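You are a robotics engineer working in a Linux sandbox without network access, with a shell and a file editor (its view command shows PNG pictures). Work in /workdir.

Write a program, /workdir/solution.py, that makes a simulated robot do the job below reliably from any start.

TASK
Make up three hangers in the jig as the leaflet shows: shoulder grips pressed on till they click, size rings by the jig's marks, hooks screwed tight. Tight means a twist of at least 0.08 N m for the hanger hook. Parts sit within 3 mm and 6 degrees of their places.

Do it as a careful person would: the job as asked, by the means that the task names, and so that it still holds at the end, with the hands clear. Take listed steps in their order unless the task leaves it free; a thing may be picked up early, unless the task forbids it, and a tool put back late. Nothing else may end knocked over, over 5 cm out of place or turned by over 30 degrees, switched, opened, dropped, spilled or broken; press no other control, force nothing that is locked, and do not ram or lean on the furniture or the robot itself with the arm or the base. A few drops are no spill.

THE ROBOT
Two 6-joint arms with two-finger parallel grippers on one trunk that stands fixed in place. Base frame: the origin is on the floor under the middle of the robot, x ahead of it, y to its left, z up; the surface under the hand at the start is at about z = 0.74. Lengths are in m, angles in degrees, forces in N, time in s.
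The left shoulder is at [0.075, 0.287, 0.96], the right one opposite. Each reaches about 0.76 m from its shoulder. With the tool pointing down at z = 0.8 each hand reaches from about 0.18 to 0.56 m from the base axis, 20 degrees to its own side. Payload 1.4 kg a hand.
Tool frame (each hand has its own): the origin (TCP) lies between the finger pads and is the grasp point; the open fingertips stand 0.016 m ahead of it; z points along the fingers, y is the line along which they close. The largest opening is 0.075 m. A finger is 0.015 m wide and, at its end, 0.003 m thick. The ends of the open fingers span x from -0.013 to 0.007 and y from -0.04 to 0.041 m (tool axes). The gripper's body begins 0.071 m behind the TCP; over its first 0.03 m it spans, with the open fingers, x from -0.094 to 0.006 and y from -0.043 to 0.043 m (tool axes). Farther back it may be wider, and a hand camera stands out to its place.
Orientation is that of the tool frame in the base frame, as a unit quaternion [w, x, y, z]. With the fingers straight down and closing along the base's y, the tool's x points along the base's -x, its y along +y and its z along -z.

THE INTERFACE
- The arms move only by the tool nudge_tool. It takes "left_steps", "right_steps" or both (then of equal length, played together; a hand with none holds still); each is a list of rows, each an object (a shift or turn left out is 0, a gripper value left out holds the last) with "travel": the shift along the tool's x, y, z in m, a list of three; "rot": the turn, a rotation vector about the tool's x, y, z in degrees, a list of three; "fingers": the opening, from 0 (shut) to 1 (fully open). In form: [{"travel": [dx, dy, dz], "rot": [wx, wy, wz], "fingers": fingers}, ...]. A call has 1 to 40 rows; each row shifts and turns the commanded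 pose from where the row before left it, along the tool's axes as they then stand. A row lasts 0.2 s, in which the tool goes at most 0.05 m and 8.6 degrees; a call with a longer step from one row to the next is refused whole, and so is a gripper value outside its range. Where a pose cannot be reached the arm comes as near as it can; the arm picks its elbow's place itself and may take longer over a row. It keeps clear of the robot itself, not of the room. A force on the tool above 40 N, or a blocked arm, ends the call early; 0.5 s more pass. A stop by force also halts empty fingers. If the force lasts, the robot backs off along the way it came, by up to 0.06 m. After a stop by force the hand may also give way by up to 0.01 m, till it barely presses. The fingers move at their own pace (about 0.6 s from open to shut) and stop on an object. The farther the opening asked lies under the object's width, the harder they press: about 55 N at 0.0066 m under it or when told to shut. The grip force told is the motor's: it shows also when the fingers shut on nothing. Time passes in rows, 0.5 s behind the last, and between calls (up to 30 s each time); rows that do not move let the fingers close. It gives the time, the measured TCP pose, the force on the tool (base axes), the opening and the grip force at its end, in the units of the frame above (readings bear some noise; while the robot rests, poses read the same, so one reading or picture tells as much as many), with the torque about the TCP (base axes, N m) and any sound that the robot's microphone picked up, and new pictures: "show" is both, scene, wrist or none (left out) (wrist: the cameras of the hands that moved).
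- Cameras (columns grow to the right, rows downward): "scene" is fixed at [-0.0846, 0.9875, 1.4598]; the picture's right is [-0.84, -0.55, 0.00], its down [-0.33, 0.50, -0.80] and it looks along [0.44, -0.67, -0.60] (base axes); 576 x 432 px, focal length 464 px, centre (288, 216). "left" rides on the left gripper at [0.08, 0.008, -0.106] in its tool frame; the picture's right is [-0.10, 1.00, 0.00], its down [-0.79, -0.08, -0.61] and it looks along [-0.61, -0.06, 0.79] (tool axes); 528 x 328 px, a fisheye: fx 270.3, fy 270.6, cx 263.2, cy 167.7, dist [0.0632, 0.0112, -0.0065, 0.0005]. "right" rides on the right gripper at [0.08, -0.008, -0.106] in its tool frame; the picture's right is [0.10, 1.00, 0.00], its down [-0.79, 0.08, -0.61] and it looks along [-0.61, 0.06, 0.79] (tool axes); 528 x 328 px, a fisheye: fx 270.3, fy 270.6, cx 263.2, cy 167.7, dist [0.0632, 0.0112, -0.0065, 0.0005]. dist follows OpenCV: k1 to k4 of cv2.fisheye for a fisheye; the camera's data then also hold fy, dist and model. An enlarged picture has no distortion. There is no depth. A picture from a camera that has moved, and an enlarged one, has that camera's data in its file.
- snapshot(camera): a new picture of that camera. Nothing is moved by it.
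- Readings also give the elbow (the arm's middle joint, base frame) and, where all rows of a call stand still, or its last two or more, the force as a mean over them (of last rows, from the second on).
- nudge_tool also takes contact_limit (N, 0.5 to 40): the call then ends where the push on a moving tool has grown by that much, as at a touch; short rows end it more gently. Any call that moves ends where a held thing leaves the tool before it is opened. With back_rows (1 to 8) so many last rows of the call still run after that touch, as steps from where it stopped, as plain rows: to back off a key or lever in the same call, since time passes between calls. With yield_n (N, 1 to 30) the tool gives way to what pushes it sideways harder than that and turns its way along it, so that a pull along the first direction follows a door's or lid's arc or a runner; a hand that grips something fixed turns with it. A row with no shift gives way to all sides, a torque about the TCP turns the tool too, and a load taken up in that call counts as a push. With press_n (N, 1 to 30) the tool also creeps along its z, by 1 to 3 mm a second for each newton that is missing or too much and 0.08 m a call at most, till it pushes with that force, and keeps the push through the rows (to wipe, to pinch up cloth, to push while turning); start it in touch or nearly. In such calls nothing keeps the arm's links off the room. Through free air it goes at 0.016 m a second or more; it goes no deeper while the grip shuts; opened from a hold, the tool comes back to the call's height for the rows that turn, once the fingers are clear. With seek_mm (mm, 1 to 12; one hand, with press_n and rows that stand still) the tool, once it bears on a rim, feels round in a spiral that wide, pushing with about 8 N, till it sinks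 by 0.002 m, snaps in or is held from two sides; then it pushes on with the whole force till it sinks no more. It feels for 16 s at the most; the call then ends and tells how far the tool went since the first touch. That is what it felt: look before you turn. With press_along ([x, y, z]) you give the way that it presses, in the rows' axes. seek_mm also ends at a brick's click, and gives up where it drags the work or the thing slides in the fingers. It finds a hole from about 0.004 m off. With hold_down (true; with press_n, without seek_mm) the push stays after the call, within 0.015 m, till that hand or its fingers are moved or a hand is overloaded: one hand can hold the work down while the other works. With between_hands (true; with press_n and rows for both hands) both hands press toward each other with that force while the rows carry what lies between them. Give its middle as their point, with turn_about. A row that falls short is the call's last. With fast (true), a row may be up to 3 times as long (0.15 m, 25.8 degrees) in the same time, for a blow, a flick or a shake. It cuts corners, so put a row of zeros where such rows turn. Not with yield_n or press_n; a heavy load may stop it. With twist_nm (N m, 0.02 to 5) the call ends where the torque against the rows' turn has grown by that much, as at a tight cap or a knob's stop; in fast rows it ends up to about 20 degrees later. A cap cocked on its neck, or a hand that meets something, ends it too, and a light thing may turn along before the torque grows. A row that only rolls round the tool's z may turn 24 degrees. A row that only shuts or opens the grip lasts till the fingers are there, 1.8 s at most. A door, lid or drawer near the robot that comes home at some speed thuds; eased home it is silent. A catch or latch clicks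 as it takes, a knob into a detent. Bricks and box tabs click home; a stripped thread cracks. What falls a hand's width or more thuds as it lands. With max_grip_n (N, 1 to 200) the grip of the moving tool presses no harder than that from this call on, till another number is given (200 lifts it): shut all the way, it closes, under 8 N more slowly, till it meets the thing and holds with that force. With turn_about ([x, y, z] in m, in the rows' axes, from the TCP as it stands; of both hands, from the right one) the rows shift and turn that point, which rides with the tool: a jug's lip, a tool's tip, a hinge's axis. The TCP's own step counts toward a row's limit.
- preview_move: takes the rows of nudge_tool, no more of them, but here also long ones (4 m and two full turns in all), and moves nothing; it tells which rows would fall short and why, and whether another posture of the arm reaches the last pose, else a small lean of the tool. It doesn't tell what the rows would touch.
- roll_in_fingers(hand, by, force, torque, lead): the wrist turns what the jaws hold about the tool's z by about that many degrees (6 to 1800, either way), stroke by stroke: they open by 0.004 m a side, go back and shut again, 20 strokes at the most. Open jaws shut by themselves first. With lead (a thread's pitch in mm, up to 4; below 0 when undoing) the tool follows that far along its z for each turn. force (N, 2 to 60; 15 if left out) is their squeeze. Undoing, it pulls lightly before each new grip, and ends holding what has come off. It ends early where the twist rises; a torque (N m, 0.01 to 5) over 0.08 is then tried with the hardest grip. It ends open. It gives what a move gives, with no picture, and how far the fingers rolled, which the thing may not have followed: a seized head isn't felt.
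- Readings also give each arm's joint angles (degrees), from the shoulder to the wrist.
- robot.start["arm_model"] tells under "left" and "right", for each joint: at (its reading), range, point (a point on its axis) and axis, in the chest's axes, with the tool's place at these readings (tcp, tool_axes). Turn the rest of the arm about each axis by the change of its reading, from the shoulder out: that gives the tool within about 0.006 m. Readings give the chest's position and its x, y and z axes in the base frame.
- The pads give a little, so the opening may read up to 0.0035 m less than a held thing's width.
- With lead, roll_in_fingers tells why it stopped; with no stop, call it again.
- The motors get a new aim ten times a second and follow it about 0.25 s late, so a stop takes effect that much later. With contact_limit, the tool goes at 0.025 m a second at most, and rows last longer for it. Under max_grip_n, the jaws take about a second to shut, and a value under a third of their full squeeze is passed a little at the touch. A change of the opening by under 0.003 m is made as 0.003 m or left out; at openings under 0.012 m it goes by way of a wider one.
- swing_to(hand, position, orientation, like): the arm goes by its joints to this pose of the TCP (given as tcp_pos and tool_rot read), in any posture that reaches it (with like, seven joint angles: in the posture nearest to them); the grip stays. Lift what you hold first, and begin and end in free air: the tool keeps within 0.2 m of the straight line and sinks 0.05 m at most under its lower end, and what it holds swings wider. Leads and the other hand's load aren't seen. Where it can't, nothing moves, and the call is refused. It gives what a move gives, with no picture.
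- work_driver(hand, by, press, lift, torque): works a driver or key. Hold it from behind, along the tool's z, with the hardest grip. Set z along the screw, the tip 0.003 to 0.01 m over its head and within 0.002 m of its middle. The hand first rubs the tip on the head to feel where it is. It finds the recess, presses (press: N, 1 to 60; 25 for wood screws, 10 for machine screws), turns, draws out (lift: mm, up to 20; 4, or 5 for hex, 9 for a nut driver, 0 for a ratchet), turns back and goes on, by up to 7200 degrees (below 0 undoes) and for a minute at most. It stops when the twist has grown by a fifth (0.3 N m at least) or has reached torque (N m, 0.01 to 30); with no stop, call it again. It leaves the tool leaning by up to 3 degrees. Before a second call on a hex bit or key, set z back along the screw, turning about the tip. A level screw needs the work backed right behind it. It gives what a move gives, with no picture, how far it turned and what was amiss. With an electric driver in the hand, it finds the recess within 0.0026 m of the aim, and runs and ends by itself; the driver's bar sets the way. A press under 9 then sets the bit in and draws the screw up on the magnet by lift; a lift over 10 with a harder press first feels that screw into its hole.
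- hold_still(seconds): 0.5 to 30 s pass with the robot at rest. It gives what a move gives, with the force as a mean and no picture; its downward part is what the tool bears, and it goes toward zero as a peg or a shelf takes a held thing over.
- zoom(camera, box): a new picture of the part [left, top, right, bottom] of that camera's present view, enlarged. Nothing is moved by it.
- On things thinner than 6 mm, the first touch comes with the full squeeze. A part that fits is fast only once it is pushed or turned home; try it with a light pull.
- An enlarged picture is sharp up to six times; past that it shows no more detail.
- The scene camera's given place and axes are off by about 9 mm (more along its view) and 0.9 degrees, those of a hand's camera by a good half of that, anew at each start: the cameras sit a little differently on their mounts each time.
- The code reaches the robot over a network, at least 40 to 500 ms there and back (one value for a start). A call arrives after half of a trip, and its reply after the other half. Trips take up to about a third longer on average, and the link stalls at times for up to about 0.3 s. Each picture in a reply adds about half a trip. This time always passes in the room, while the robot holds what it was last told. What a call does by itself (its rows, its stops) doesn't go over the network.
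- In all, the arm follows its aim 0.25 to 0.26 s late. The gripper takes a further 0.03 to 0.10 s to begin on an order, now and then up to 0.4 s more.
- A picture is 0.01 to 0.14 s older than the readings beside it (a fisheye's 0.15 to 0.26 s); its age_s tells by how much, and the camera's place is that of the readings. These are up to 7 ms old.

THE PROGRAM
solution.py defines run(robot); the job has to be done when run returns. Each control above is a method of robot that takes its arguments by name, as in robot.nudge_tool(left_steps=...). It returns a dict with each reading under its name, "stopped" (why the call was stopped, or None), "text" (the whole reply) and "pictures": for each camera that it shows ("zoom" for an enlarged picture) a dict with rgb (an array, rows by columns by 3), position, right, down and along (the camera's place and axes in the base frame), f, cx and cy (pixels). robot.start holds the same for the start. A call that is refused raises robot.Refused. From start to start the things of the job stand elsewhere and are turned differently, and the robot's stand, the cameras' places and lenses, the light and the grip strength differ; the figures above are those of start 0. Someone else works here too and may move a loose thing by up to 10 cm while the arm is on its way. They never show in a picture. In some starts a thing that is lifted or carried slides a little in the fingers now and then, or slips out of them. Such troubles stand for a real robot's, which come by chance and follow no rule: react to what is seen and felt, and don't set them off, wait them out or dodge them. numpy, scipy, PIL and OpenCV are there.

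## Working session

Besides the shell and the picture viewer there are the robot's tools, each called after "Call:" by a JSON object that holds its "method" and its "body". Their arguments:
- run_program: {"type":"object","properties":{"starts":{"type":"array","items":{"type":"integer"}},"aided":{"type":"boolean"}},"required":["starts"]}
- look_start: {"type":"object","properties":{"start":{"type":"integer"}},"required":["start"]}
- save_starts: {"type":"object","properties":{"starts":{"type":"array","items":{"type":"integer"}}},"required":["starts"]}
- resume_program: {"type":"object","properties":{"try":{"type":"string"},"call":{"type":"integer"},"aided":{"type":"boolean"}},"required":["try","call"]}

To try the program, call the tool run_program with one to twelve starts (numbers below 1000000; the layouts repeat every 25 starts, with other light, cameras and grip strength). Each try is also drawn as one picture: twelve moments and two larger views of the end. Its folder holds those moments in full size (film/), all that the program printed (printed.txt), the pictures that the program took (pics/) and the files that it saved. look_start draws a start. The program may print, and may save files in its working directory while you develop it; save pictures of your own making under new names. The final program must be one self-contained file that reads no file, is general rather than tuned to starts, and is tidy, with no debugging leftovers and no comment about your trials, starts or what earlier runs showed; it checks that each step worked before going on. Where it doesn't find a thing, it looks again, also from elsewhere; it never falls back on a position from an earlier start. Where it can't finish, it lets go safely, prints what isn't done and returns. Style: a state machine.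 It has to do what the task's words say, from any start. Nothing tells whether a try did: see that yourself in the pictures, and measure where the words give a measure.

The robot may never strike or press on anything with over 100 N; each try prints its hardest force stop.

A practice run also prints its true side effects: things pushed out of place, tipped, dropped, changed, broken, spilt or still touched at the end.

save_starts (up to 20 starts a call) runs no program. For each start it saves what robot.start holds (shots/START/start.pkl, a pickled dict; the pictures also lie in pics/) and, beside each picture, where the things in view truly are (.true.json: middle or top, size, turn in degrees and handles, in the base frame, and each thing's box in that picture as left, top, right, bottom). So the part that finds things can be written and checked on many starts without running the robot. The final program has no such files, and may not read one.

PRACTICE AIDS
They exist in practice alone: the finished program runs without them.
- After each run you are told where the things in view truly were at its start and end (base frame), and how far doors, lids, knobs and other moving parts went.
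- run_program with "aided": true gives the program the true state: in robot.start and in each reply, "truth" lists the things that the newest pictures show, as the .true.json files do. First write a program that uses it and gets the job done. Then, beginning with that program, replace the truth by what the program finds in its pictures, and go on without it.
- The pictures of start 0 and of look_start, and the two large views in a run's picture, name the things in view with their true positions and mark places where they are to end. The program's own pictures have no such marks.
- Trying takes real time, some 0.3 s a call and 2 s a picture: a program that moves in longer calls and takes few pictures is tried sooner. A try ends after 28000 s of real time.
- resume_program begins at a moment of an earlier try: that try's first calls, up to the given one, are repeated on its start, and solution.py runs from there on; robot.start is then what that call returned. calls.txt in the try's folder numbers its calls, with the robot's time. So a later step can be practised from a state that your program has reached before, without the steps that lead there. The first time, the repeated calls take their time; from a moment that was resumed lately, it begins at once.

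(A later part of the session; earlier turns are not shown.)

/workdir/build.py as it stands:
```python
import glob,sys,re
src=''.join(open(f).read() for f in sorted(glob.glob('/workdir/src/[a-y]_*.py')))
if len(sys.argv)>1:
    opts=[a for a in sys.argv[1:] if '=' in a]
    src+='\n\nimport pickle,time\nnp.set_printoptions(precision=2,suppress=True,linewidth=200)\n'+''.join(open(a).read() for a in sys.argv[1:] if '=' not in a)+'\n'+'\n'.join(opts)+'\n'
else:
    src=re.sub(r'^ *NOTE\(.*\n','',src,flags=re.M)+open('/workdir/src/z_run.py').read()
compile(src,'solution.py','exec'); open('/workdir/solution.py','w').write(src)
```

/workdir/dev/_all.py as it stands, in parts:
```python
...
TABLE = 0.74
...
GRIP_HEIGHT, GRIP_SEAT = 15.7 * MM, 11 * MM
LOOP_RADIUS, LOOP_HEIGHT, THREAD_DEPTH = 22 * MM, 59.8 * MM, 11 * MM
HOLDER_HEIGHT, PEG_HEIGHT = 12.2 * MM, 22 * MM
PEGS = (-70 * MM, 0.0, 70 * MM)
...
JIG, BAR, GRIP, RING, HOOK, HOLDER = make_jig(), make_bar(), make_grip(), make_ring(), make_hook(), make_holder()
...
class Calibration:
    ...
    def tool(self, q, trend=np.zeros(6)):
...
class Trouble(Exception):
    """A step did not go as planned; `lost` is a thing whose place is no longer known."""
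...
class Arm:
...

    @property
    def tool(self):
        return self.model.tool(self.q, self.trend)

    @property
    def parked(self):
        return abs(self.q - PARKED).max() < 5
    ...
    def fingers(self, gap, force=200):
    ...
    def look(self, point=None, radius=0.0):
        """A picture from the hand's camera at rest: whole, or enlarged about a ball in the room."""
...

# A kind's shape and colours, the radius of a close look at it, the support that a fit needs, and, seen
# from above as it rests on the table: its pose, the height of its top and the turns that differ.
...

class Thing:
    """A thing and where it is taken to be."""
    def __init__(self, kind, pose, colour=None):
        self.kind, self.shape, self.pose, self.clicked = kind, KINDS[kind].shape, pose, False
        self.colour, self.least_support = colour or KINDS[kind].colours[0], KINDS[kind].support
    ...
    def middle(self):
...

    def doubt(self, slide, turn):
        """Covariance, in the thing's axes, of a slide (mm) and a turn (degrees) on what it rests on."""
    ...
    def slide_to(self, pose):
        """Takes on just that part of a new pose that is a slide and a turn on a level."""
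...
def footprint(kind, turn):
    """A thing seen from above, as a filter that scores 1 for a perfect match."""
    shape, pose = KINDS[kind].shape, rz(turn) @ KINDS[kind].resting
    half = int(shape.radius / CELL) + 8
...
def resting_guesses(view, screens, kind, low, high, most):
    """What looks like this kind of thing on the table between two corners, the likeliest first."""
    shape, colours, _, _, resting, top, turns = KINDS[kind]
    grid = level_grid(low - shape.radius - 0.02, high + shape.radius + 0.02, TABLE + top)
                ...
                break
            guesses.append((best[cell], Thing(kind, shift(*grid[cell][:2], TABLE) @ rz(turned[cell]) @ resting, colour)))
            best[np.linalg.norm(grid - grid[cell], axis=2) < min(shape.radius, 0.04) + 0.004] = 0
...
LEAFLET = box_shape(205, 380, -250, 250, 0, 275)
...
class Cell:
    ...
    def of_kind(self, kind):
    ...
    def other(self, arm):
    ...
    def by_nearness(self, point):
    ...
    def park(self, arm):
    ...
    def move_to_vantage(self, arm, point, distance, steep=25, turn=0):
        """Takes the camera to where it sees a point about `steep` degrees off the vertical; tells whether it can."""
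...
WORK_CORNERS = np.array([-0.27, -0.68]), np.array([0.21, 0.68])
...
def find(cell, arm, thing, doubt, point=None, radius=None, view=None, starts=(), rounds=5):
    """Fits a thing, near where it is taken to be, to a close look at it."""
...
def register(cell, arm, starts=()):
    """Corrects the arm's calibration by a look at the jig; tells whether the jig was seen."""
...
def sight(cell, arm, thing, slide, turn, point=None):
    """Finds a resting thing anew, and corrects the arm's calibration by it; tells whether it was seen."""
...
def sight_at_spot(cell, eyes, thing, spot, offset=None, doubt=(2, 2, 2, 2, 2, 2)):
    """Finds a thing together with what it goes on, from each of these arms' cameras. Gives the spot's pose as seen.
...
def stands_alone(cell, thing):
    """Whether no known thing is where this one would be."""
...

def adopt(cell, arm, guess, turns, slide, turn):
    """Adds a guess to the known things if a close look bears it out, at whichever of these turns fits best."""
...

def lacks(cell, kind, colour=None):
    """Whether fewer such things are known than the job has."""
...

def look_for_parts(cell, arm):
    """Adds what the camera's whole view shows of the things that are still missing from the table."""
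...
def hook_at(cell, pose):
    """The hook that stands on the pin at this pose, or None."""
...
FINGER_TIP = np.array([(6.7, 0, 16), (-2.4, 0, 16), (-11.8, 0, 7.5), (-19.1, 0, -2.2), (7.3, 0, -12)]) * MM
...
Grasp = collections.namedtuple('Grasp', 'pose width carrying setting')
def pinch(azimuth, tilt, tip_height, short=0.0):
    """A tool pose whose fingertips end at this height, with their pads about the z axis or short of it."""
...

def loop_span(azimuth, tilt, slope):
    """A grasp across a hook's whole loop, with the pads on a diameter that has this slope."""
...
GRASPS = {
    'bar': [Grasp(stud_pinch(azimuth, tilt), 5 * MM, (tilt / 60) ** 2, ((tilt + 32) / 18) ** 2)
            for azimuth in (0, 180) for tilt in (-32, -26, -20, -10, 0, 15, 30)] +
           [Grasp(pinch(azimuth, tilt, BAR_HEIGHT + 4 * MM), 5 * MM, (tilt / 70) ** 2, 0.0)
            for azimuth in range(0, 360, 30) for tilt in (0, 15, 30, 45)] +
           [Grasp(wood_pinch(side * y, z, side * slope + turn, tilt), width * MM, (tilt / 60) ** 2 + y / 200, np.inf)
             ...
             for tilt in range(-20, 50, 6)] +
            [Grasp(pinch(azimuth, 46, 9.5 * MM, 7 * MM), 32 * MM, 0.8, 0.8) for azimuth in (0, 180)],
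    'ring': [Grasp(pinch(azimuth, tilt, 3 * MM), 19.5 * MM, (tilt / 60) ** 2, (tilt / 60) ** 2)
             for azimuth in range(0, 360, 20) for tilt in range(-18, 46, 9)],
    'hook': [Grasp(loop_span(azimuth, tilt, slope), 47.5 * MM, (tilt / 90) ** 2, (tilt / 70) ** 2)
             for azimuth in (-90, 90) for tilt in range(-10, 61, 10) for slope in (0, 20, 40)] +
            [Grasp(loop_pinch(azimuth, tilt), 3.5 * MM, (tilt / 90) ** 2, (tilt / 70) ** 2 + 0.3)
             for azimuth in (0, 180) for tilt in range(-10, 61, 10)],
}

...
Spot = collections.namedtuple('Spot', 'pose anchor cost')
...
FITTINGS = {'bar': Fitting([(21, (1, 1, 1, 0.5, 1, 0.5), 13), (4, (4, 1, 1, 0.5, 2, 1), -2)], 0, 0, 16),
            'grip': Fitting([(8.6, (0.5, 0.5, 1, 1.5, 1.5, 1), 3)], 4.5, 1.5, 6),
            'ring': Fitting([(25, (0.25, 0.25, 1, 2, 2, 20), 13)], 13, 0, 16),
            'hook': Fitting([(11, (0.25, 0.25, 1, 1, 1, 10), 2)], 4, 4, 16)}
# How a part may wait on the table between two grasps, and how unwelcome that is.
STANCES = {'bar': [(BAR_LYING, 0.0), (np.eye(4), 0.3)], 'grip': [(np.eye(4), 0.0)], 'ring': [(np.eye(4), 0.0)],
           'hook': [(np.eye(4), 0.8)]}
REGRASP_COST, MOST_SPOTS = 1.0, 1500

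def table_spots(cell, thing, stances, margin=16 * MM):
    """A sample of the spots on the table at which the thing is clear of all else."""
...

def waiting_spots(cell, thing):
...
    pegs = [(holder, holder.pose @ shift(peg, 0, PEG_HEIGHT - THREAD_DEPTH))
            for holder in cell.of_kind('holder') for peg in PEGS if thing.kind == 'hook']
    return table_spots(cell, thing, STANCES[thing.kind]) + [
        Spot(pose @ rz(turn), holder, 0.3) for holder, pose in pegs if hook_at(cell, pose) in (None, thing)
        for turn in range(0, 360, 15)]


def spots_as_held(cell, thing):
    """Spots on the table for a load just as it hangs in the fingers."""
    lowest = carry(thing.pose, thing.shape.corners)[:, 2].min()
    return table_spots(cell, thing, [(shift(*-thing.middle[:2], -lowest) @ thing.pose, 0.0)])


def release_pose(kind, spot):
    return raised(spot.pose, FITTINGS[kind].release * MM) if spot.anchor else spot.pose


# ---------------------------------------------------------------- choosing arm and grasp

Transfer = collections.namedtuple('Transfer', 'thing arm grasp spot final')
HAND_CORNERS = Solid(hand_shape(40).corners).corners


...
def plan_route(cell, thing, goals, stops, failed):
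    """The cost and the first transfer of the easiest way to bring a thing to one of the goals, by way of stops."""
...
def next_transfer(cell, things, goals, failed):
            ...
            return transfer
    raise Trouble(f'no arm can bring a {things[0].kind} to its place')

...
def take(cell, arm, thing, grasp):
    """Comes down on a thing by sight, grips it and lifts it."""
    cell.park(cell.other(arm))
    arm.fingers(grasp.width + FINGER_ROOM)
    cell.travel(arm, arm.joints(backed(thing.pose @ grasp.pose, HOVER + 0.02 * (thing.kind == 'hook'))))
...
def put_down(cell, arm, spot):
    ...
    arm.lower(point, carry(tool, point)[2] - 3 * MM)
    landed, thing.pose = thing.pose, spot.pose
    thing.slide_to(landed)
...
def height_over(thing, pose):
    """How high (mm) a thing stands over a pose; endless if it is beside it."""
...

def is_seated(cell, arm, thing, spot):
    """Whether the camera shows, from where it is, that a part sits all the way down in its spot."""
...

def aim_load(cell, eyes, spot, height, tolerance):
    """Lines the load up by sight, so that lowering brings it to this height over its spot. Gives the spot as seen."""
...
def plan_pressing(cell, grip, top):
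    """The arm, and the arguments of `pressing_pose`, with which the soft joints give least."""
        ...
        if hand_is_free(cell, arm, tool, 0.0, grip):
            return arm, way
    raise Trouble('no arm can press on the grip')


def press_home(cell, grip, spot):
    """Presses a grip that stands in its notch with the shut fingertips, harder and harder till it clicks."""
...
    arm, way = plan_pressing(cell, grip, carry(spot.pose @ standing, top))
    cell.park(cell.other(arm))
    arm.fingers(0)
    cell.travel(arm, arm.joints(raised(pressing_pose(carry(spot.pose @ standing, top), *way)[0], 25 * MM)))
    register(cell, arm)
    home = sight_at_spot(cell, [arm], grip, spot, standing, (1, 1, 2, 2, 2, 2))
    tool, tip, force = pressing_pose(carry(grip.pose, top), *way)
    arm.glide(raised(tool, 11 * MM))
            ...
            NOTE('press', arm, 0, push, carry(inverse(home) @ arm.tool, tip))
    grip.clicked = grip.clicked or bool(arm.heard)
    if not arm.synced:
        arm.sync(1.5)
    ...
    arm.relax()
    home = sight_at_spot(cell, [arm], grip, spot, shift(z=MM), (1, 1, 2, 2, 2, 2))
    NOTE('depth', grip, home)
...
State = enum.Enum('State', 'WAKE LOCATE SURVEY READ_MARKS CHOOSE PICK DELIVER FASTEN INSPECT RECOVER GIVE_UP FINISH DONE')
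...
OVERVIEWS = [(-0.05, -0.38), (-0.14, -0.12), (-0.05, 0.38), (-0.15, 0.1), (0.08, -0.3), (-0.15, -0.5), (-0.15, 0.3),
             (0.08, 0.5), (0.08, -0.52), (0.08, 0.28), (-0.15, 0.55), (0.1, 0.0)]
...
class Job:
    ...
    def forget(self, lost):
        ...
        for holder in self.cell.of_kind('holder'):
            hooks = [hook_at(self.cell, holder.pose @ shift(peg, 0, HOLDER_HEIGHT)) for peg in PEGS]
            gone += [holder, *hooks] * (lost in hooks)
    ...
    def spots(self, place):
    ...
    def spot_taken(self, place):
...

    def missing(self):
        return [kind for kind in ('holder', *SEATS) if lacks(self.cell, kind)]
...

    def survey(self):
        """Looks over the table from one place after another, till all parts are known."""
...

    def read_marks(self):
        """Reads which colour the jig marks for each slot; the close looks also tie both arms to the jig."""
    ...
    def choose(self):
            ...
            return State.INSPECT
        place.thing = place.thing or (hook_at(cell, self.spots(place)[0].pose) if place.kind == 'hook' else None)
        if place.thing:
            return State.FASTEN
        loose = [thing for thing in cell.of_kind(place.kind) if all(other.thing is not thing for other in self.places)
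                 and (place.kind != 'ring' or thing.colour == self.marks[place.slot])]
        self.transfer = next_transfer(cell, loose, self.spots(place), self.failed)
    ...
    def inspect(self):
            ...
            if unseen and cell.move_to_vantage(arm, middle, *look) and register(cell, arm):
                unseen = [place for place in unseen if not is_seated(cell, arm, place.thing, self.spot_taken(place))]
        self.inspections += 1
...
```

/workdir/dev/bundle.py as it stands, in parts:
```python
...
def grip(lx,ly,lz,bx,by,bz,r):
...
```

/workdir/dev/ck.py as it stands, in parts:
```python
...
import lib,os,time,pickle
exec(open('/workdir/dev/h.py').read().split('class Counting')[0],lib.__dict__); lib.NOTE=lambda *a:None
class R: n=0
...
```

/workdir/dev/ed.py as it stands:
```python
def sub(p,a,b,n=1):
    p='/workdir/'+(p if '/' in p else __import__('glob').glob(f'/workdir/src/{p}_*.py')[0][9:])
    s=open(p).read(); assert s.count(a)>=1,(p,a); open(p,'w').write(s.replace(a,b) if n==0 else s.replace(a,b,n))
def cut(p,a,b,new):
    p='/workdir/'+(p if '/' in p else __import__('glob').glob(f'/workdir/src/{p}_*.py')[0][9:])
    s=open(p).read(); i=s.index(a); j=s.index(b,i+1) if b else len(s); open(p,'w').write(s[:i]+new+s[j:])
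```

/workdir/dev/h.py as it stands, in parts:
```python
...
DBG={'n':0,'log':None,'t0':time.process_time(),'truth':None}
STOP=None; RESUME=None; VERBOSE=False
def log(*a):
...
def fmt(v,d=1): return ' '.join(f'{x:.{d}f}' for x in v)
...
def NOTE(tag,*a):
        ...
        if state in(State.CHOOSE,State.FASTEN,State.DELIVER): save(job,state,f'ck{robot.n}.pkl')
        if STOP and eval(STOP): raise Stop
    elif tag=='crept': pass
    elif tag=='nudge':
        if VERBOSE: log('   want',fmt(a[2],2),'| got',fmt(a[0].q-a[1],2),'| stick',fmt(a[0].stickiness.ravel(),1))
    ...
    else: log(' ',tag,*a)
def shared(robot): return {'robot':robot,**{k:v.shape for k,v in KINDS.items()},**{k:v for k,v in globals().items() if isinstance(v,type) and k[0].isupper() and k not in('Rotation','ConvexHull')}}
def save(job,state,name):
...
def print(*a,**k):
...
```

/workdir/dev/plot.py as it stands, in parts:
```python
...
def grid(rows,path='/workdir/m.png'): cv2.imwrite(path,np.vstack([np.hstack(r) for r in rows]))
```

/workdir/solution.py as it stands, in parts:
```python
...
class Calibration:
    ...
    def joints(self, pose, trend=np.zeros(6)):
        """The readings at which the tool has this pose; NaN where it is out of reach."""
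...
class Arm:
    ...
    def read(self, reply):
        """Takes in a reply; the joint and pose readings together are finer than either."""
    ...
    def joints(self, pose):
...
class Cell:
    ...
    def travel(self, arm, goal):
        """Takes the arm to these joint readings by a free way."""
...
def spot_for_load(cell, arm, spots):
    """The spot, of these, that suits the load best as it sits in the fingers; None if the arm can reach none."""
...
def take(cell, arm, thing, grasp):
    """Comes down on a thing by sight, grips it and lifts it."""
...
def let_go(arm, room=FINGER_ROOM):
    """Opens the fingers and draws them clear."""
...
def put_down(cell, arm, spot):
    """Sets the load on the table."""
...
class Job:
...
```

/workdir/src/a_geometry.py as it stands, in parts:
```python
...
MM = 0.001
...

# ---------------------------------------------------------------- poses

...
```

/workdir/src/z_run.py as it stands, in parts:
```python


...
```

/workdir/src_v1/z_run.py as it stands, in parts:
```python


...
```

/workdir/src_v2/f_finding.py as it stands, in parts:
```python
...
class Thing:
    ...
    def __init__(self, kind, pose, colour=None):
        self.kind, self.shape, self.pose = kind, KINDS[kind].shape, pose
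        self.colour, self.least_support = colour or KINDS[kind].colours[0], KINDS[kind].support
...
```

```bash
cd /workdir/dev && cat > e3.py <<'E'
from ed import *
cut('f',"# A kind's shape and colours","class Thing",'''def resting(shape, turn):
    """The pose, turned like this one, in which a shape touches the level 0 with its middle over the origin."""
    return shift(*-carry(turn, shape.middle)[:2], -carry(turn, shape.corners)[:, 2].min()) @ turn


# A kind's shape and colours, the radius of a close look at it, and the support that a fit needs. Then the
# stances in which it may rest on the table and, for the first of these, the height of its top and the turns that differ.
Kind = collections.namedtuple('Kind', 'shape colours radius support stances top turns')
UPRIGHT, BAR_LYING = np.eye(4), shift(0.0495, 0, 0.006) @ ry(-90)
HOOK_LYING = [resting(HOOK, rx(94) @ rz(turn)) for turn in (0, 180)]
RING_TUMBLED = [resting(RING, ry(90))]
GRIP_TUMBLED = [resting(GRIP, turn) for turn in (ry(90), ry(180), rx(90), ry(-90), rx(-90))]
KINDS = {'jig': Kind(JIG, ['pale'], 0.2, 0.76, [UPRIGHT], 0.02, range(-12, 13, 4)),
         'holder': Kind(HOLDER, ['pale'], 0.12, 0.62, [UPRIGHT], 0.011, range(0, 180, 5)),
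         'bar': Kind(BAR, ['brown'], 0.1, 0.65, [BAR_LYING, BAR_LYING @ rz(180), UPRIGHT], 0.009, range(0, 360, 4)),
         'ring': Kind(RING, ['yellow', 'green', 'red'], 0.045, 0.58, [UPRIGHT, *RING_TUMBLED], 0.009, [0]),
         'grip': Kind(GRIP, ['pale'], 0.045, 0.62, [UPRIGHT, *GRIP_TUMBLED], 0.012, range(0, 180, 15)),
         'hook': Kind(HOOK, ['brass'], 0.065, 0.55, [*HOOK_LYING, UPRIGHT], 0.005, range(0, 360, 8))}
CELL = 3 * MM


''')
sub('f',"self.kind, self.shape, self.pose, self.clicked = kind, KINDS[kind].shape, pose, False","self.kind, self.shape, self.pose = kind, KINDS[kind].shape, pose")
sub('f','''    def doubt(self, slide''','''    @property
    def stance(self):
        """The way of resting on the table that is nearest to how the thing is turned."""
        return max(KINDS[self.kind].stances, key=lambda stance: stance[2, :3] @ self.pose[2, :3])

    def doubt(self, slide''')
sub('f',"rz(turn) @ KINDS[kind].resting","rz(turn) @ KINDS[kind].stances[0]")
sub('f',"shape, colours, _, _, resting, top, turns","shape, colours, _, _, stances, top, turns")
sub('f',"""            guesses.append((best[cell], Thing(kind, shift(*grid[cell][:2], TABLE) @ rz(turned[cell]) @ resting, colour)))""",
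"""            pose = shift(*grid[cell][:2], TABLE) @ rz(turned[cell]) @ stances[0]
            guesses.append((best[cell], Thing(kind, pose, colour)))""")
# adopt
cut('g',"def adopt(","def lacks",'''def confirmed(cell, arm, guess, poses, slide, turn):
    """The guess at whichever of these poses a close look bears out best, or None."""
    view, pairs = arm.look(guess.middle, 1.2 * guess.shape.radius + 0.02), []
    for pose in poses:
        thing = Thing(guess.kind, pose, guess.colour)
        pairs.append((find(cell, arm, thing, thing.doubt(slide, turn), view=view, rounds=1 if poses[1:] else 4), thing))
        if pairs[-1][0].support > 0.85 or max(fit.share for fit, _ in pairs) < 0.1:
            break
    fit, thing = max(pairs, key=lambda pair: pair[0].score)
    thing.slide_to(fit.pose)
    return thing if fit.good and fit.support > 0.68 and fit.share > 0.25 else None


def poses_to_try(guess, tumbled):
    """The poses that a thing may have that looks like this guess from afar."""
    stances = KINDS[guess.kind].stances
    place, turns = guess.pose @ inverse(stances[0]), sorted(range(-180, 180, 15), key=abs)
    if guess.kind == 'hook':
        return [place @ rz(turn) @ stance for turn in turns[:3] for stance in HOOK_LYING]
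    poses = [guess.pose @ rz(turn) for turn in (turns[:12] if guess.kind == 'grip' else [0])]
    if tumbled and guess.kind in ('grip', 'ring'):
        poses += [place @ rz(turn) @ stance for turn in turns for stance in stances[1:4]]
    return poses


''')
cut('g',"def look_for_parts(",None,'''def look_for_parts(cell, arm, kinds, tumbled):
    """Adds what the camera's whole view shows of the things of these kinds that are still missing from the table."""
    view, corners = arm.look(), [corner + cell.jig.pose[:2, 3] for corner in WORK_CORNERS]
    for kind in kinds:
        screens = cell.screens() + [(LEAFLET, cell.jig.pose)]
        for guess in resting_guesses(view, screens, kind, *corners, 8) if lacks(cell, kind) else []:
            if lacks(cell, kind, guess.colour) and stands_alone(cell, guess):
                thing = confirmed(cell, arm, guess, poses_to_try(guess, tumbled), 5, 15 if kind == 'grip' else 8)
                if thing and stands_alone(cell, thing):
                    cell.things.append(thing)


def look_at_spot(cell, arm, guess):
    """Adds a part, unless it is known, if the camera shows it where it is guessed; a hook may have any turn."""
    if lacks(cell, guess.kind, guess.colour) and not part_at(cell, guess.kind, guess.pose):
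        poses = [guess.pose @ rz(turn) for turn in (range(0, 360, 45) if guess.kind == 'hook' else [0])]
        thing = confirmed(cell, arm, guess, poses, 2, 15 if guess.kind == 'hook' else 2)
        cell.things += [thing] if thing else []


def part_at(cell, kind, pose):
    """The part of this kind that is at the place of a pose, or None."""
    return next((part for part in cell.of_kind(kind) if np.linalg.norm(part.pose[:3, 3] - pose[:3, 3]) < 0.01), None)


def peg_feet(holder):
    return [holder.pose @ shift(peg, 0, HOLDER_HEIGHT) for peg in PEGS]
''')
# planning
sub('h',"def loop_span(",'''def side_pinch(shape, azimuth, tilt):
    """A grasp of a small part about its middle that serves when it has tumbled over."""
    return shift(*shape.middle) @ aimed(azimuth, tilt) @ shift(-1.5 * MM, 0, -13 * MM)


def lying_span(stance, azimuth, tilt):
    """A grasp across the loop of a lying hook, with the very tips of the fingers. In the hook's frame."""
    return inverse(stance) @ shift(*carry(stance, [0, 0, LOOP_HEIGHT])[:2]) @ pinch(azimuth, tilt, 0.0, 2 * MM)


def loop_span(''')
sub('h',"""32 * MM, 0.8, 0.8) for azimuth in (0, 180)],
""","""32 * MM, 0.8, 0.8) for azimuth in (0, 180)] +
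            [Grasp(side_pinch(GRIP, azimuth, tilt), width * MM, 1.0, 1.0)
             for azimuth, width in ((0, 32), (90, 20.5), (180, 32), (270, 20.5)) for tilt in range(60, 181, 30)],
""")
sub('h',"""for tilt in range(-18, 46, 9)],
""","""for tilt in range(-18, 46, 9)] +
            [Grasp(side_pinch(RING, 180, tilt), 19.5 * MM, 1.0, 1.0) for tilt in (60, 75, 90, 105, 120)],
""")
sub('h',"""             for azimuth in (0, 180) for tilt in range(-10, 61, 10)],
""","""             for azimuth in (0, 180) for tilt in range(-10, 61, 10)] +
            [Grasp(lying_span(stance, azimuth, tilt), 47.5 * MM, 1.0, 1.0)
             for stance in HOOK_LYING for azimuth in (-90, 90) for tilt in (-34, -27, -10, 10, 30)],
""")
cut('h',"STANCES = {","REGRASP_COST","""STANCES = {'bar': [(BAR_LYING, 0.0), (UPRIGHT, 0.3)], 'grip': [(UPRIGHT, 0.0)], 'ring': [(UPRIGHT, 0.0)],
           'hook': [(UPRIGHT, 0.8)]}
""")
cut('h',"def waiting_spots","def release_pose",'''def waiting_spots(cell, thing):
    """Where a part can wait between two grasps: on the table, or a hook on a bare peg of the holder."""
    stances = STANCES[thing.kind]
    if not any(stance is thing.stance for stance, _ in stances):
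        stances = stances + [(thing.stance, 0.0)]
    pegs = [Spot(raised(foot, PEG_HEIGHT - THREAD_DEPTH - HOLDER_HEIGHT) @ rz(turn), holder, 0.3)
            for holder in cell.of_kind('holder') for foot in peg_feet(holder) for turn in range(0, 360, 15)
            if thing.kind == 'hook' and part_at(cell, 'hook', foot) in (None, thing)]
    return table_spots(cell, thing, stances) + pegs


def spots_as_held(cell, thing):
    """Spots on the table for a load just as it hangs in the fingers."""
    return table_spots(cell, thing, [(resting(thing.shape, thing.pose), 0.0)])


def tipping_spots(cell, thing):
    """Spots on the table at which a tumbled part, once let go, falls a quarter turn nearer to upright."""
    up = thing.pose[:3, 2]
    axis = unit(np.cross(up, [0, 0, 1])) if abs(up[2]) < 0.5 else thing.pose[:3, 1]
    return table_spots(cell, thing, [(resting(thing.shape, from_step(np.r_[0, 0, 0, axis * 73 * DEG]) @ thing.pose), 0.0)])


''')
sub('h',"""    raise Trouble(f'no arm can bring""","""    for thing in [thing for thing in things if thing.kind in ('grip', 'ring') and thing.stance is not UPRIGHT]:
        _, transfer = plan_route(cell, thing, tipping_spots(cell, thing), spots_as_held(cell, thing), failed)
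        if transfer:
            return transfer._replace(final=False)
    raise Trouble(f'no arm can bring""")
# handling
sub('i',"landed, thing.pose = thing.pose, spot.pose","landed, thing.pose = thing.pose, shift(z=TABLE) @ thing.stance")
cut('i',"def is_seated","def aim_load",'''def seen_height(cell, arm, thing, spot):
    """How high (mm) the camera, from where it is, shows a part over its spot; endless if it is not seen there."""
    pose = thing.pose
    try:
        turn = rz(heading(spot.pose[:3, :3].T @ pose[:3, 0]))
        home = sight_at_spot(cell, [arm], thing, spot, turn, (0.7, 0.7, 2, 1, 1, 5))
        NOTE('depth', thing, home)
        return height_over(thing, home)
    except Unseen:
        return np.inf
    finally:
        thing.pose = pose


''')
cut('i',"def press_home","    cell.park(cell.other(arm))\n    arm.fingers(0)",'''def press(cell, grip, spot):
    """Presses on a grip that stands in its notch with the shut fingertips, harder and harder. Gives the arm used."""
    top, standing = np.array([0, 0, GRIP_HEIGHT]), shift(z=FITTINGS['grip'].rest * MM)
    arm, way = plan_pressing(cell, grip, carry(spot.pose @ standing, top))
''')
sub('i',"    grip.clicked = grip.clicked or bool(arm.heard)\n","")
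cut('i',"    home = sight_at_spot(cell, [arm], grip, spot, shift(z=MM)","# ------------------------------------------------",'''    return arm


def press_home(cell, grip, spot):
    """Presses a grip till it clicks; one that stays silent through three presses must be seen to be home already."""
    for _ in range(3):
        arm = press(cell, grip, spot)
        if arm.heard:
            return
    if seen_height(cell, arm, grip, spot) > 0.7:
        raise Trouble('the grip did not click home')


''')
# job
sub('j',"hooks = [hook_at(self.cell, holder.pose @ shift(peg, 0, HOLDER_HEIGHT)) for peg in PEGS]","hooks = [part_at(self.cell, 'hook', foot) for foot in peg_feet(holder)]")
cut('j',"    def survey","    def read_marks",'''    def sweep(self, kinds):
        """Looks over the table from one place after another, till all things of these kinds are known."""
        cell = self.cell
        for point in self.last_seen + [cell.jig.middle[:2] + offset for offset in OVERVIEWS]:
            if not set(kinds) & set(self.missing()):
                break
            point = np.r_[point + cell.random.normal(0, 0.01 * self.setbacks, 2), TABLE]
            arm = next((arm for arm in cell.by_nearness(point) if cell.move_to_vantage(arm, point, 0.34, 15)), None)
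            if arm:
                register(cell, arm)
                look_for_parts(cell, arm, kinds, bool(self.last_seen))

    def views_of(self, kind, point, steep, turns):
        """While a kind is missing, brings one camera after another to see a point, and yields its arm."""
        for turn, arm in itertools.product(turns, self.cell.by_nearness(point)):
            if kind in self.missing() and self.cell.move_to_vantage(arm, point, 0.26, steep, turn):
                yield arm

    def survey(self):
        """Looks for what is missing: on the table, on the holder, and in the place that is being worked on."""
        cell, place = self.cell, self.place
        self.sweep(['holder', 'bar', 'ring', 'grip'])
        for holder in cell.of_kind('holder'):
            for arm in self.views_of('hook', holder.middle + [0, 0, 0.04], 50, (0, 45, -45)):
                sight(cell, arm, holder, 3, 3)
                for foot in sorted(peg_feet(holder), key=lambda foot: np.linalg.norm(foot[:3, 3] - arm.tool[:3, 3])):
                    look_at_spot(cell, arm, Thing('hook', foot))
        if self.last_seen and place:
            pose = raised(self.spots(place)[0].pose, FITTINGS[place.kind].rest * MM)
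            guess = Thing(place.kind, pose, self.colour(place))
            for arm in self.views_of(place.kind, guess.middle, 40, (0, 40)):
                register(cell, arm)
                look_at_spot(cell, arm, guess)
        self.sweep(['hook'])
        if self.missing():
            raise Trouble(f'not all are found: {", ".join(self.missing())}')
        return State.CHOOSE

''')
sub('j',"    def missing(self):","""    def colour(self, place):
        return self.marks[place.slot] if place.kind == 'ring' else KINDS[place.kind].colours[0]

    def missing(self):""")
sub('j',"place.thing = place.thing or (hook_at(cell, self.spots(place)[0].pose) if place.kind == 'hook' else None)","place.thing = place.thing or part_at(cell, place.kind, self.spots(place)[0].pose)")
sub('j',"""        loose = [thing for thing in cell.of_kind(place.kind) if all(other.thing is not thing for other in self.places)
                 and (place.kind != 'ring' or thing.colour == self.marks[place.slot])]""","""        loose = [thing for thing in cell.of_kind(place.kind)
                 if thing.colour == self.colour(place) and all(other.thing is not thing for other in self.places)]""")
sub('j',"if not is_seated(cell, arm, place.thing, self.spot_taken(place))]","if seen_height(cell, arm, place.thing, self.spot_taken(place)) > 2.5]")
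E
python3 e3.py && python3 -c "
from lib import *
for k in ('grip','ring','hook'):
  for st in KINDS[k].stances:
    ok=[]
    for g in GRASPS[k]:
        T=st@g.pose; h=carry(T,HAND_CORNERS)[:,2]-np.where(HAND_CORNERS[:,2]<-.03,.006,-.003)
        if h.min()>0 and g.carrying==1: ok.append((round(np.sign(-T[2,0])*angle_between(T[:3,2],[0,0,-1])),round(carry(T,FINGER_TIP)[:,2].min()*1000,1),round(g.width*1000),round(T[2,1],1)))
    print(k,st[2],ok)
"; grep -n "hook_at\|is_seated\|adopt" ../src/* h.py
```

```text
grip [0. 0. 1. 0.] []
grip [-1.    0.    0.    0.01] [(-30, np.float64(5.7), 32, np.float64(0.0)), (0, np.float64(7.2), 32, np.float64(0.0)), (30, np.float64(5.1), 32, np.float64(0.0))]
grip [-0.    0.   -1.    0.02] [(-30, np.float64(3.3), 32, np.float64(0.0)), (0, np.float64(4.9), 32, np.float64(0.0)), (-30, np.float64(3.3), 20, np.float64(0.0)), (0, np.float64(4.9), 20, np.float64(0.0)), (-30, np.float64(3.3), 32, np.float64(0.0)), (0, np.float64(4.9), 32, np.float64(0.0)), (-30, np.float64(3.3), 20, np.float64(-0.0)), (0, np.float64(4.9), 20, np.float64(-0.0))]
grip [0.   1.   0.   0.02] [(-30, np.float64(11.5), 20, np.float64(-0.0)), (0, np.float64(13.0), 20, np.float64(-0.0)), (30, np.float64(10.8), 20, np.float64(-0.0))]
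grip [1.   0.   0.   0.01] [(-30, np.float64(5.7), 32, np.float64(-0.0)), (0, np.float64(7.2), 32, np.float64(-0.0)), (30, np.float64(5.1), 32, np.float64(-0.0))]
grip [ 0.   -1.    0.    0.02] [(-30, np.float64(11.5), 20, np.float64(-0.0)), (0, np.float64(13.0), 20, np.float64(-0.0)), (30, np.float64(10.8), 20, np.float64(-0.0))]
ring [0. 0. 1. 0.] []
ring [-1.    0.    0.    0.01] []
hook [ 0.    1.   -0.07  0.01] [(-34, np.float64(-0.0), 48, np.float64(-0.0)), (-27, np.float64(-0.0), 48, np.float64(-0.0)), (-10, np.float64(0.0), 48, np.float64(-0.0)), (10, np.float64(0.0), 48, np.float64(-0.0)), (30, np.float64(-0.0), 48, np.float64(-0.0)), (-34, np.float64(0.0), 48, np.float64(-0.0)), (-27, np.float64(0.0), 48, np.float64(-0.0)), (-10, np.float64(0.0), 48, np.float64(-0.0)), (10, np.float64(0.0), 48, np.float64(-0.0)), (30, np.float64(0.0), 48, np.float64(-0.0))]
hook [ 0.   -1.   -0.07  0.01] [(-34, np.float64(-0.0), 48, np.float64(0.0)), (-27, np.float64(-0.0), 48, np.float64(0.0)), (-10, np.float64(0.0), 48, np.float64(0.0)), (10, np.float64(0.0), 48, np.float64(0.0)), (30, np.float64(-0.0), 48, np.float64(0.0)), (-34, np.float64(0.0), 48, np.float64(-0.0)), (-27, np.float64(0.0), 48, np.float64(-0.0)), (-10, np.float64(0.0), 48, np.float64(-0.0)), (10, np.float64(0.0), 48, np.float64(-0.0)), (30, np.float64(0.0), 48, np.float64(-0.0))]
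hook [0. 0. 1. 0.] [(60, np.float64(50.6), 48, np.float64(-0.0)), (-64, np.float64(48.8), 48, np.float64(-0.0)), (60, np.float64(50.6), 48, np.float64(-0.0)), (-64, np.float64(48.8), 48, np.float64(-0.0))]
```

```bash
cd /workdir/dev && python3 - <<'E'
from ed import *
sub('h',"side_pinch(RING, 180, tilt)","side_pinch(RING, 0, tilt)")
sub('h',"pinch(azimuth, tilt, 0.0, 2 * MM)","pinch(azimuth, tilt, 0.0)")
sub('dev/h.py',"        if STOP and eval(STOP): raise Stop","""        if STOP and eval(STOP): raise Stop
        if MESS and state is State.CHOOSE and job.marks and 'messed' not in DBG and job.place.kind=='bar' and job.place.slot==2 and eval(MESS):
            DBG['messed']=1; mess(job)""")
sub('dev/h.py',"STOP=None;","MESS=None; STOP=None;")
sub('dev/h.py',"def shared(robot)","""def mess(job):
    cell=job.cell; gone=[]
    def tip(thing,axis):
        goals=table_spots(cell,thing,[(resting(thing.shape,from_step(np.r_[0,0,0,axis*73*DEG])@thing.pose),0.0)],0.03)
        c,t=plan_route(cell,thing,goals,[],[])
        log('MESS tip',thing.kind,c)
        if not t: return
        take(cell,t.arm,thing,t.grasp); put_down(cell,t.arm,spot_for_load(cell,t.arm,goals))
        log('MESS now',fmt(thing.pose[2,:3]),fmt(thing.middle,3))
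    def drop(thing):
        goals=[s._replace(pose=raised(s.pose,0.02)) for s in table_spots(cell,thing,[(rx(20),0.0)],0.07)]
        c,t=plan_route(cell,thing,goals,[],[])
        log('MESS drop',thing.kind,c)
        if not t: return
        take(cell,t.arm,thing,t.grasp); cell.travel(t.arm,t.arm.joints(t.spot.pose@inverse(t.arm.hold))); let_go(t.arm); log('MESS at',fmt(thing.middle,3))
    grips=cell.of_kind('grip'); ring=cell.of_kind('ring')[0]; hook=cell.of_kind('hook')[1]
    for f,thing in [(lambda g:tip(g,g.pose[:3,1]),grips[0]),(lambda g:(tip(g,g.pose[:3,1]),tip(g,g.pose[:3,1])),grips[1]),(lambda g:tip(g,g.pose[:3,0]),grips[2]),(lambda g:tip(g,g.pose[:3,1]),ring),(drop,hook)]:
        try: f(thing)
        except Trouble as e: log('MESS trouble',e); job.recover()
        gone.append(thing)
    for thing in gone: job.forget(thing)
    log('MESS done')
def shared(robot)""")
E
cd .. && python3 build.py dev/h.py "MESS='job.cell.jig.pose[0,3]<0.455'" && python3 -c "
import ast;ast.parse(open('solution.py').read())" && python3 -m pyflakes solution.py 2>&1 | head; cd dev; python3 t92.py 2>&1 | tail -12 | cut -c1-250
```

```text
python3.13: No module named pyflakes
0 jig [0.43 0.21] |g l20/4/0.1 |g l20/16/0.1 |g l32/2/0.1 |g l32/4/0.1 |g l20/14/0.0 |g l20/2/0.0 |r l20/36/0.0 |r l20/18/0.0 |r l20/27/0.0 |h r48/54/0.3 sl15 |h r48/41/0.0 sl10 |h r48/41/0.0 sl10
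7 jig [0.43 0.38] |g l32/16/0.0 |g l32/10/0.0 |g l20/4/0.1 |g l20/8/0.1 |g l20/16/0.0 |g l32/2/0.0 |r l20/18/0.0 |r l20/9/0.1 |r l20/18/0.0 |h l48/20/0.1 sl15 |h l48/40/0.0 sl10 |h l48/50/0.0 sl10
26 jig [0.59 0.08] |g l32/34/0.0 |g r32/46/0.0 |g l32/22/0.0 |g r32/46/0.0 |g l32/10/0.0 |g r20/22/0.1 |r r20/0/0.0T>l20/45/0.1 |r r20/45/0.5 |r r20/36/0.0 |h r48/61/0.1 sl50 |h r48/44/0.0 sl35 |h r48/36/0.0 sl25
27 jig [0.45 0.34] |g l32/28/0.0 |g l32/22/0.0 |g l32/16/0.0 |g l32/10/0.1 |g l32/10/0.0 |g l20/28/0.0T>l32/10/0.0 |r l20/45/0.0 |r l20/18/0.0 |r l20/9/0.1 |h l48/60/0.0 sl25 |h r48/48/0.0P>l48/54/0.0 sl15 |h r48/67/0.3 sl10
28 jig [0.41 0.23] |g l32/10/0.1 |g l32/22/0.0 |g l20/4/0.0 |g l20/10/0.1 |g l20/14/0.0 |g r32/34/0.0 |r l20/27/0.0 |r l20/36/0.0 |r l20/45/0.0 |h r48/61/0.0 sl15 |h r48/48/0.0 sl10 |h r48/44/0.0 sl10
29 jig [0.4  0.23] |g l32/10/0.1 |g l20/14/0.8 |g l20/4/0.0 |g l20/10/0.1 |g l20/2/0.0 |g l32/4/0.1 |r l20/27/0.0 |r l20/45/0.0 |r l20/36/0.0 |h r48/61/0.0 sl15 |h r48/44/0.1 sl15 |h r48/41/0.0 sl10
30 jig [0.53 0.21] |g l32/22/0.1 |g l32/34/0.0 |g l32/10/0.0 |g l32/22/0.0 |g l20/4/0.0 |g l32/10/0.0 |r l20/36/0.0 |r l20/45/0.0 |r l20/27/0.0 |h r48/22/0.0P>l48/54/0.0 sl30 |h r48/61/0.2 sl15 |h r48/48/0.0 sl10
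31 jig [0.47 0.23] |g l32/16/0.0 |g l32/28/0.0 |g l32/10/0.0 |g l32/16/0.0 |g l32/4/0.0 |g l20/16/0.0 |r r20/0/0.0T>l20/27/0.0 |r l20/18/0.0 |r l20/27/0.0 |h r48/67/0.4 sl25 |h r48/54/0.0 sl15 |h r48/54/0.0 sl10
34 jig [0.59 0.17] |g l32/34/0.0 |g l32/46/0.6L |g l32/22/0.0 |g l32/40/0.0 |g l32/10/0.0 |g l32/22/0.0 |r l20/45/0.0 |r r20/0/0.0T>l20/27/0.0 |r r20/9/0.0T>l20/18/0.0 |h r4/10/0.0P>l48/54/0.0 sl45 |h r48/61/0.1 sl30 |h r48/44/0.1 sl15
35 jig [0.46 0.22] |g l32/16/0.0 |g l32/28/0.0 |g l32/10/0.0 |g l32/16/0.0 |g l32/4/0.0 |g l20/16/0.0 |r l20/27/0.0 |r r20/0/0.0T>l20/18/0.0 |r l20/45/0.0 |h l4/60/0.0 sl25 |h r48/54/0.0 sl15 |h r48/53/0.0 sl10
36 jig [0.47 0.23] |g l32/16/0.0 |g l32/28/0.0 |g l32/10/0.0 |g r20/40/0.0 |g l32/8/0.3 |g r20/28/0.0 |r l20/27/0.0 |r l20/27/0.0 |r l20/45/0.0 |h r48/67/0.2 sl25 |h r48/54/0.0 sl15 |h r48/60/0.0 sl10
33 jig [0.42 0.32] |g l32/16/0.0 |g l20/10/0.1 |g l20/4/0.0 |g l20/2/0.1 |g l20/2/0.0 |g l20/2/0.0 |r l20/27/0.0 |r l20/9/0.1 |r l20/45/0.1 |h l48/50/0.0 sl15 |h r48/67/0.3 sl10 |h r48/61/0.0 sl10
```

```bash
cd /workdir && cat > dev/lint.py <<'E'
import symtable,builtins,sys,ast,re
src=open('/workdir/solution.py').read(); top=symtable.symtable(src,'s','exec')
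defined={s.get_name() for s in top.get_symbols() if s.is_assigned() or s.is_imported() or s.is_namespace()}
used=set()
def walk(t):
    for s in t.get_symbols():
        if s.is_referenced() and (s.is_global() or t is top): used.add(s.get_name())
    for c in t.get_children(): walk(c)
walk(top)
print('undefined',used-defined-set(dir(builtins))); print('unused',sorted(n for n in defined-used if len(re.findall(r'\b'+n+r'\b',src))<2))
print('long',[i+1 for i,l in enumerate(src.split('\n')) if len(l)>120][:60])
E
python3 build.py dev/h.py "MESS='job.cell.jig.pose[0,3]<0.455'" "STOP='robot.n>2700'" && python3 dev/lint.py
```

```text
undefined set()
unused ['glob', 'io', 'json', 'run']
long [1004, 1382, 1587, 1642, 1832, 1839, 1923, 1939, 1963, 2185, 2240, 2242, 2251, 2253, 2257, 2261, 2288, 2290, 2296, 2335]
```

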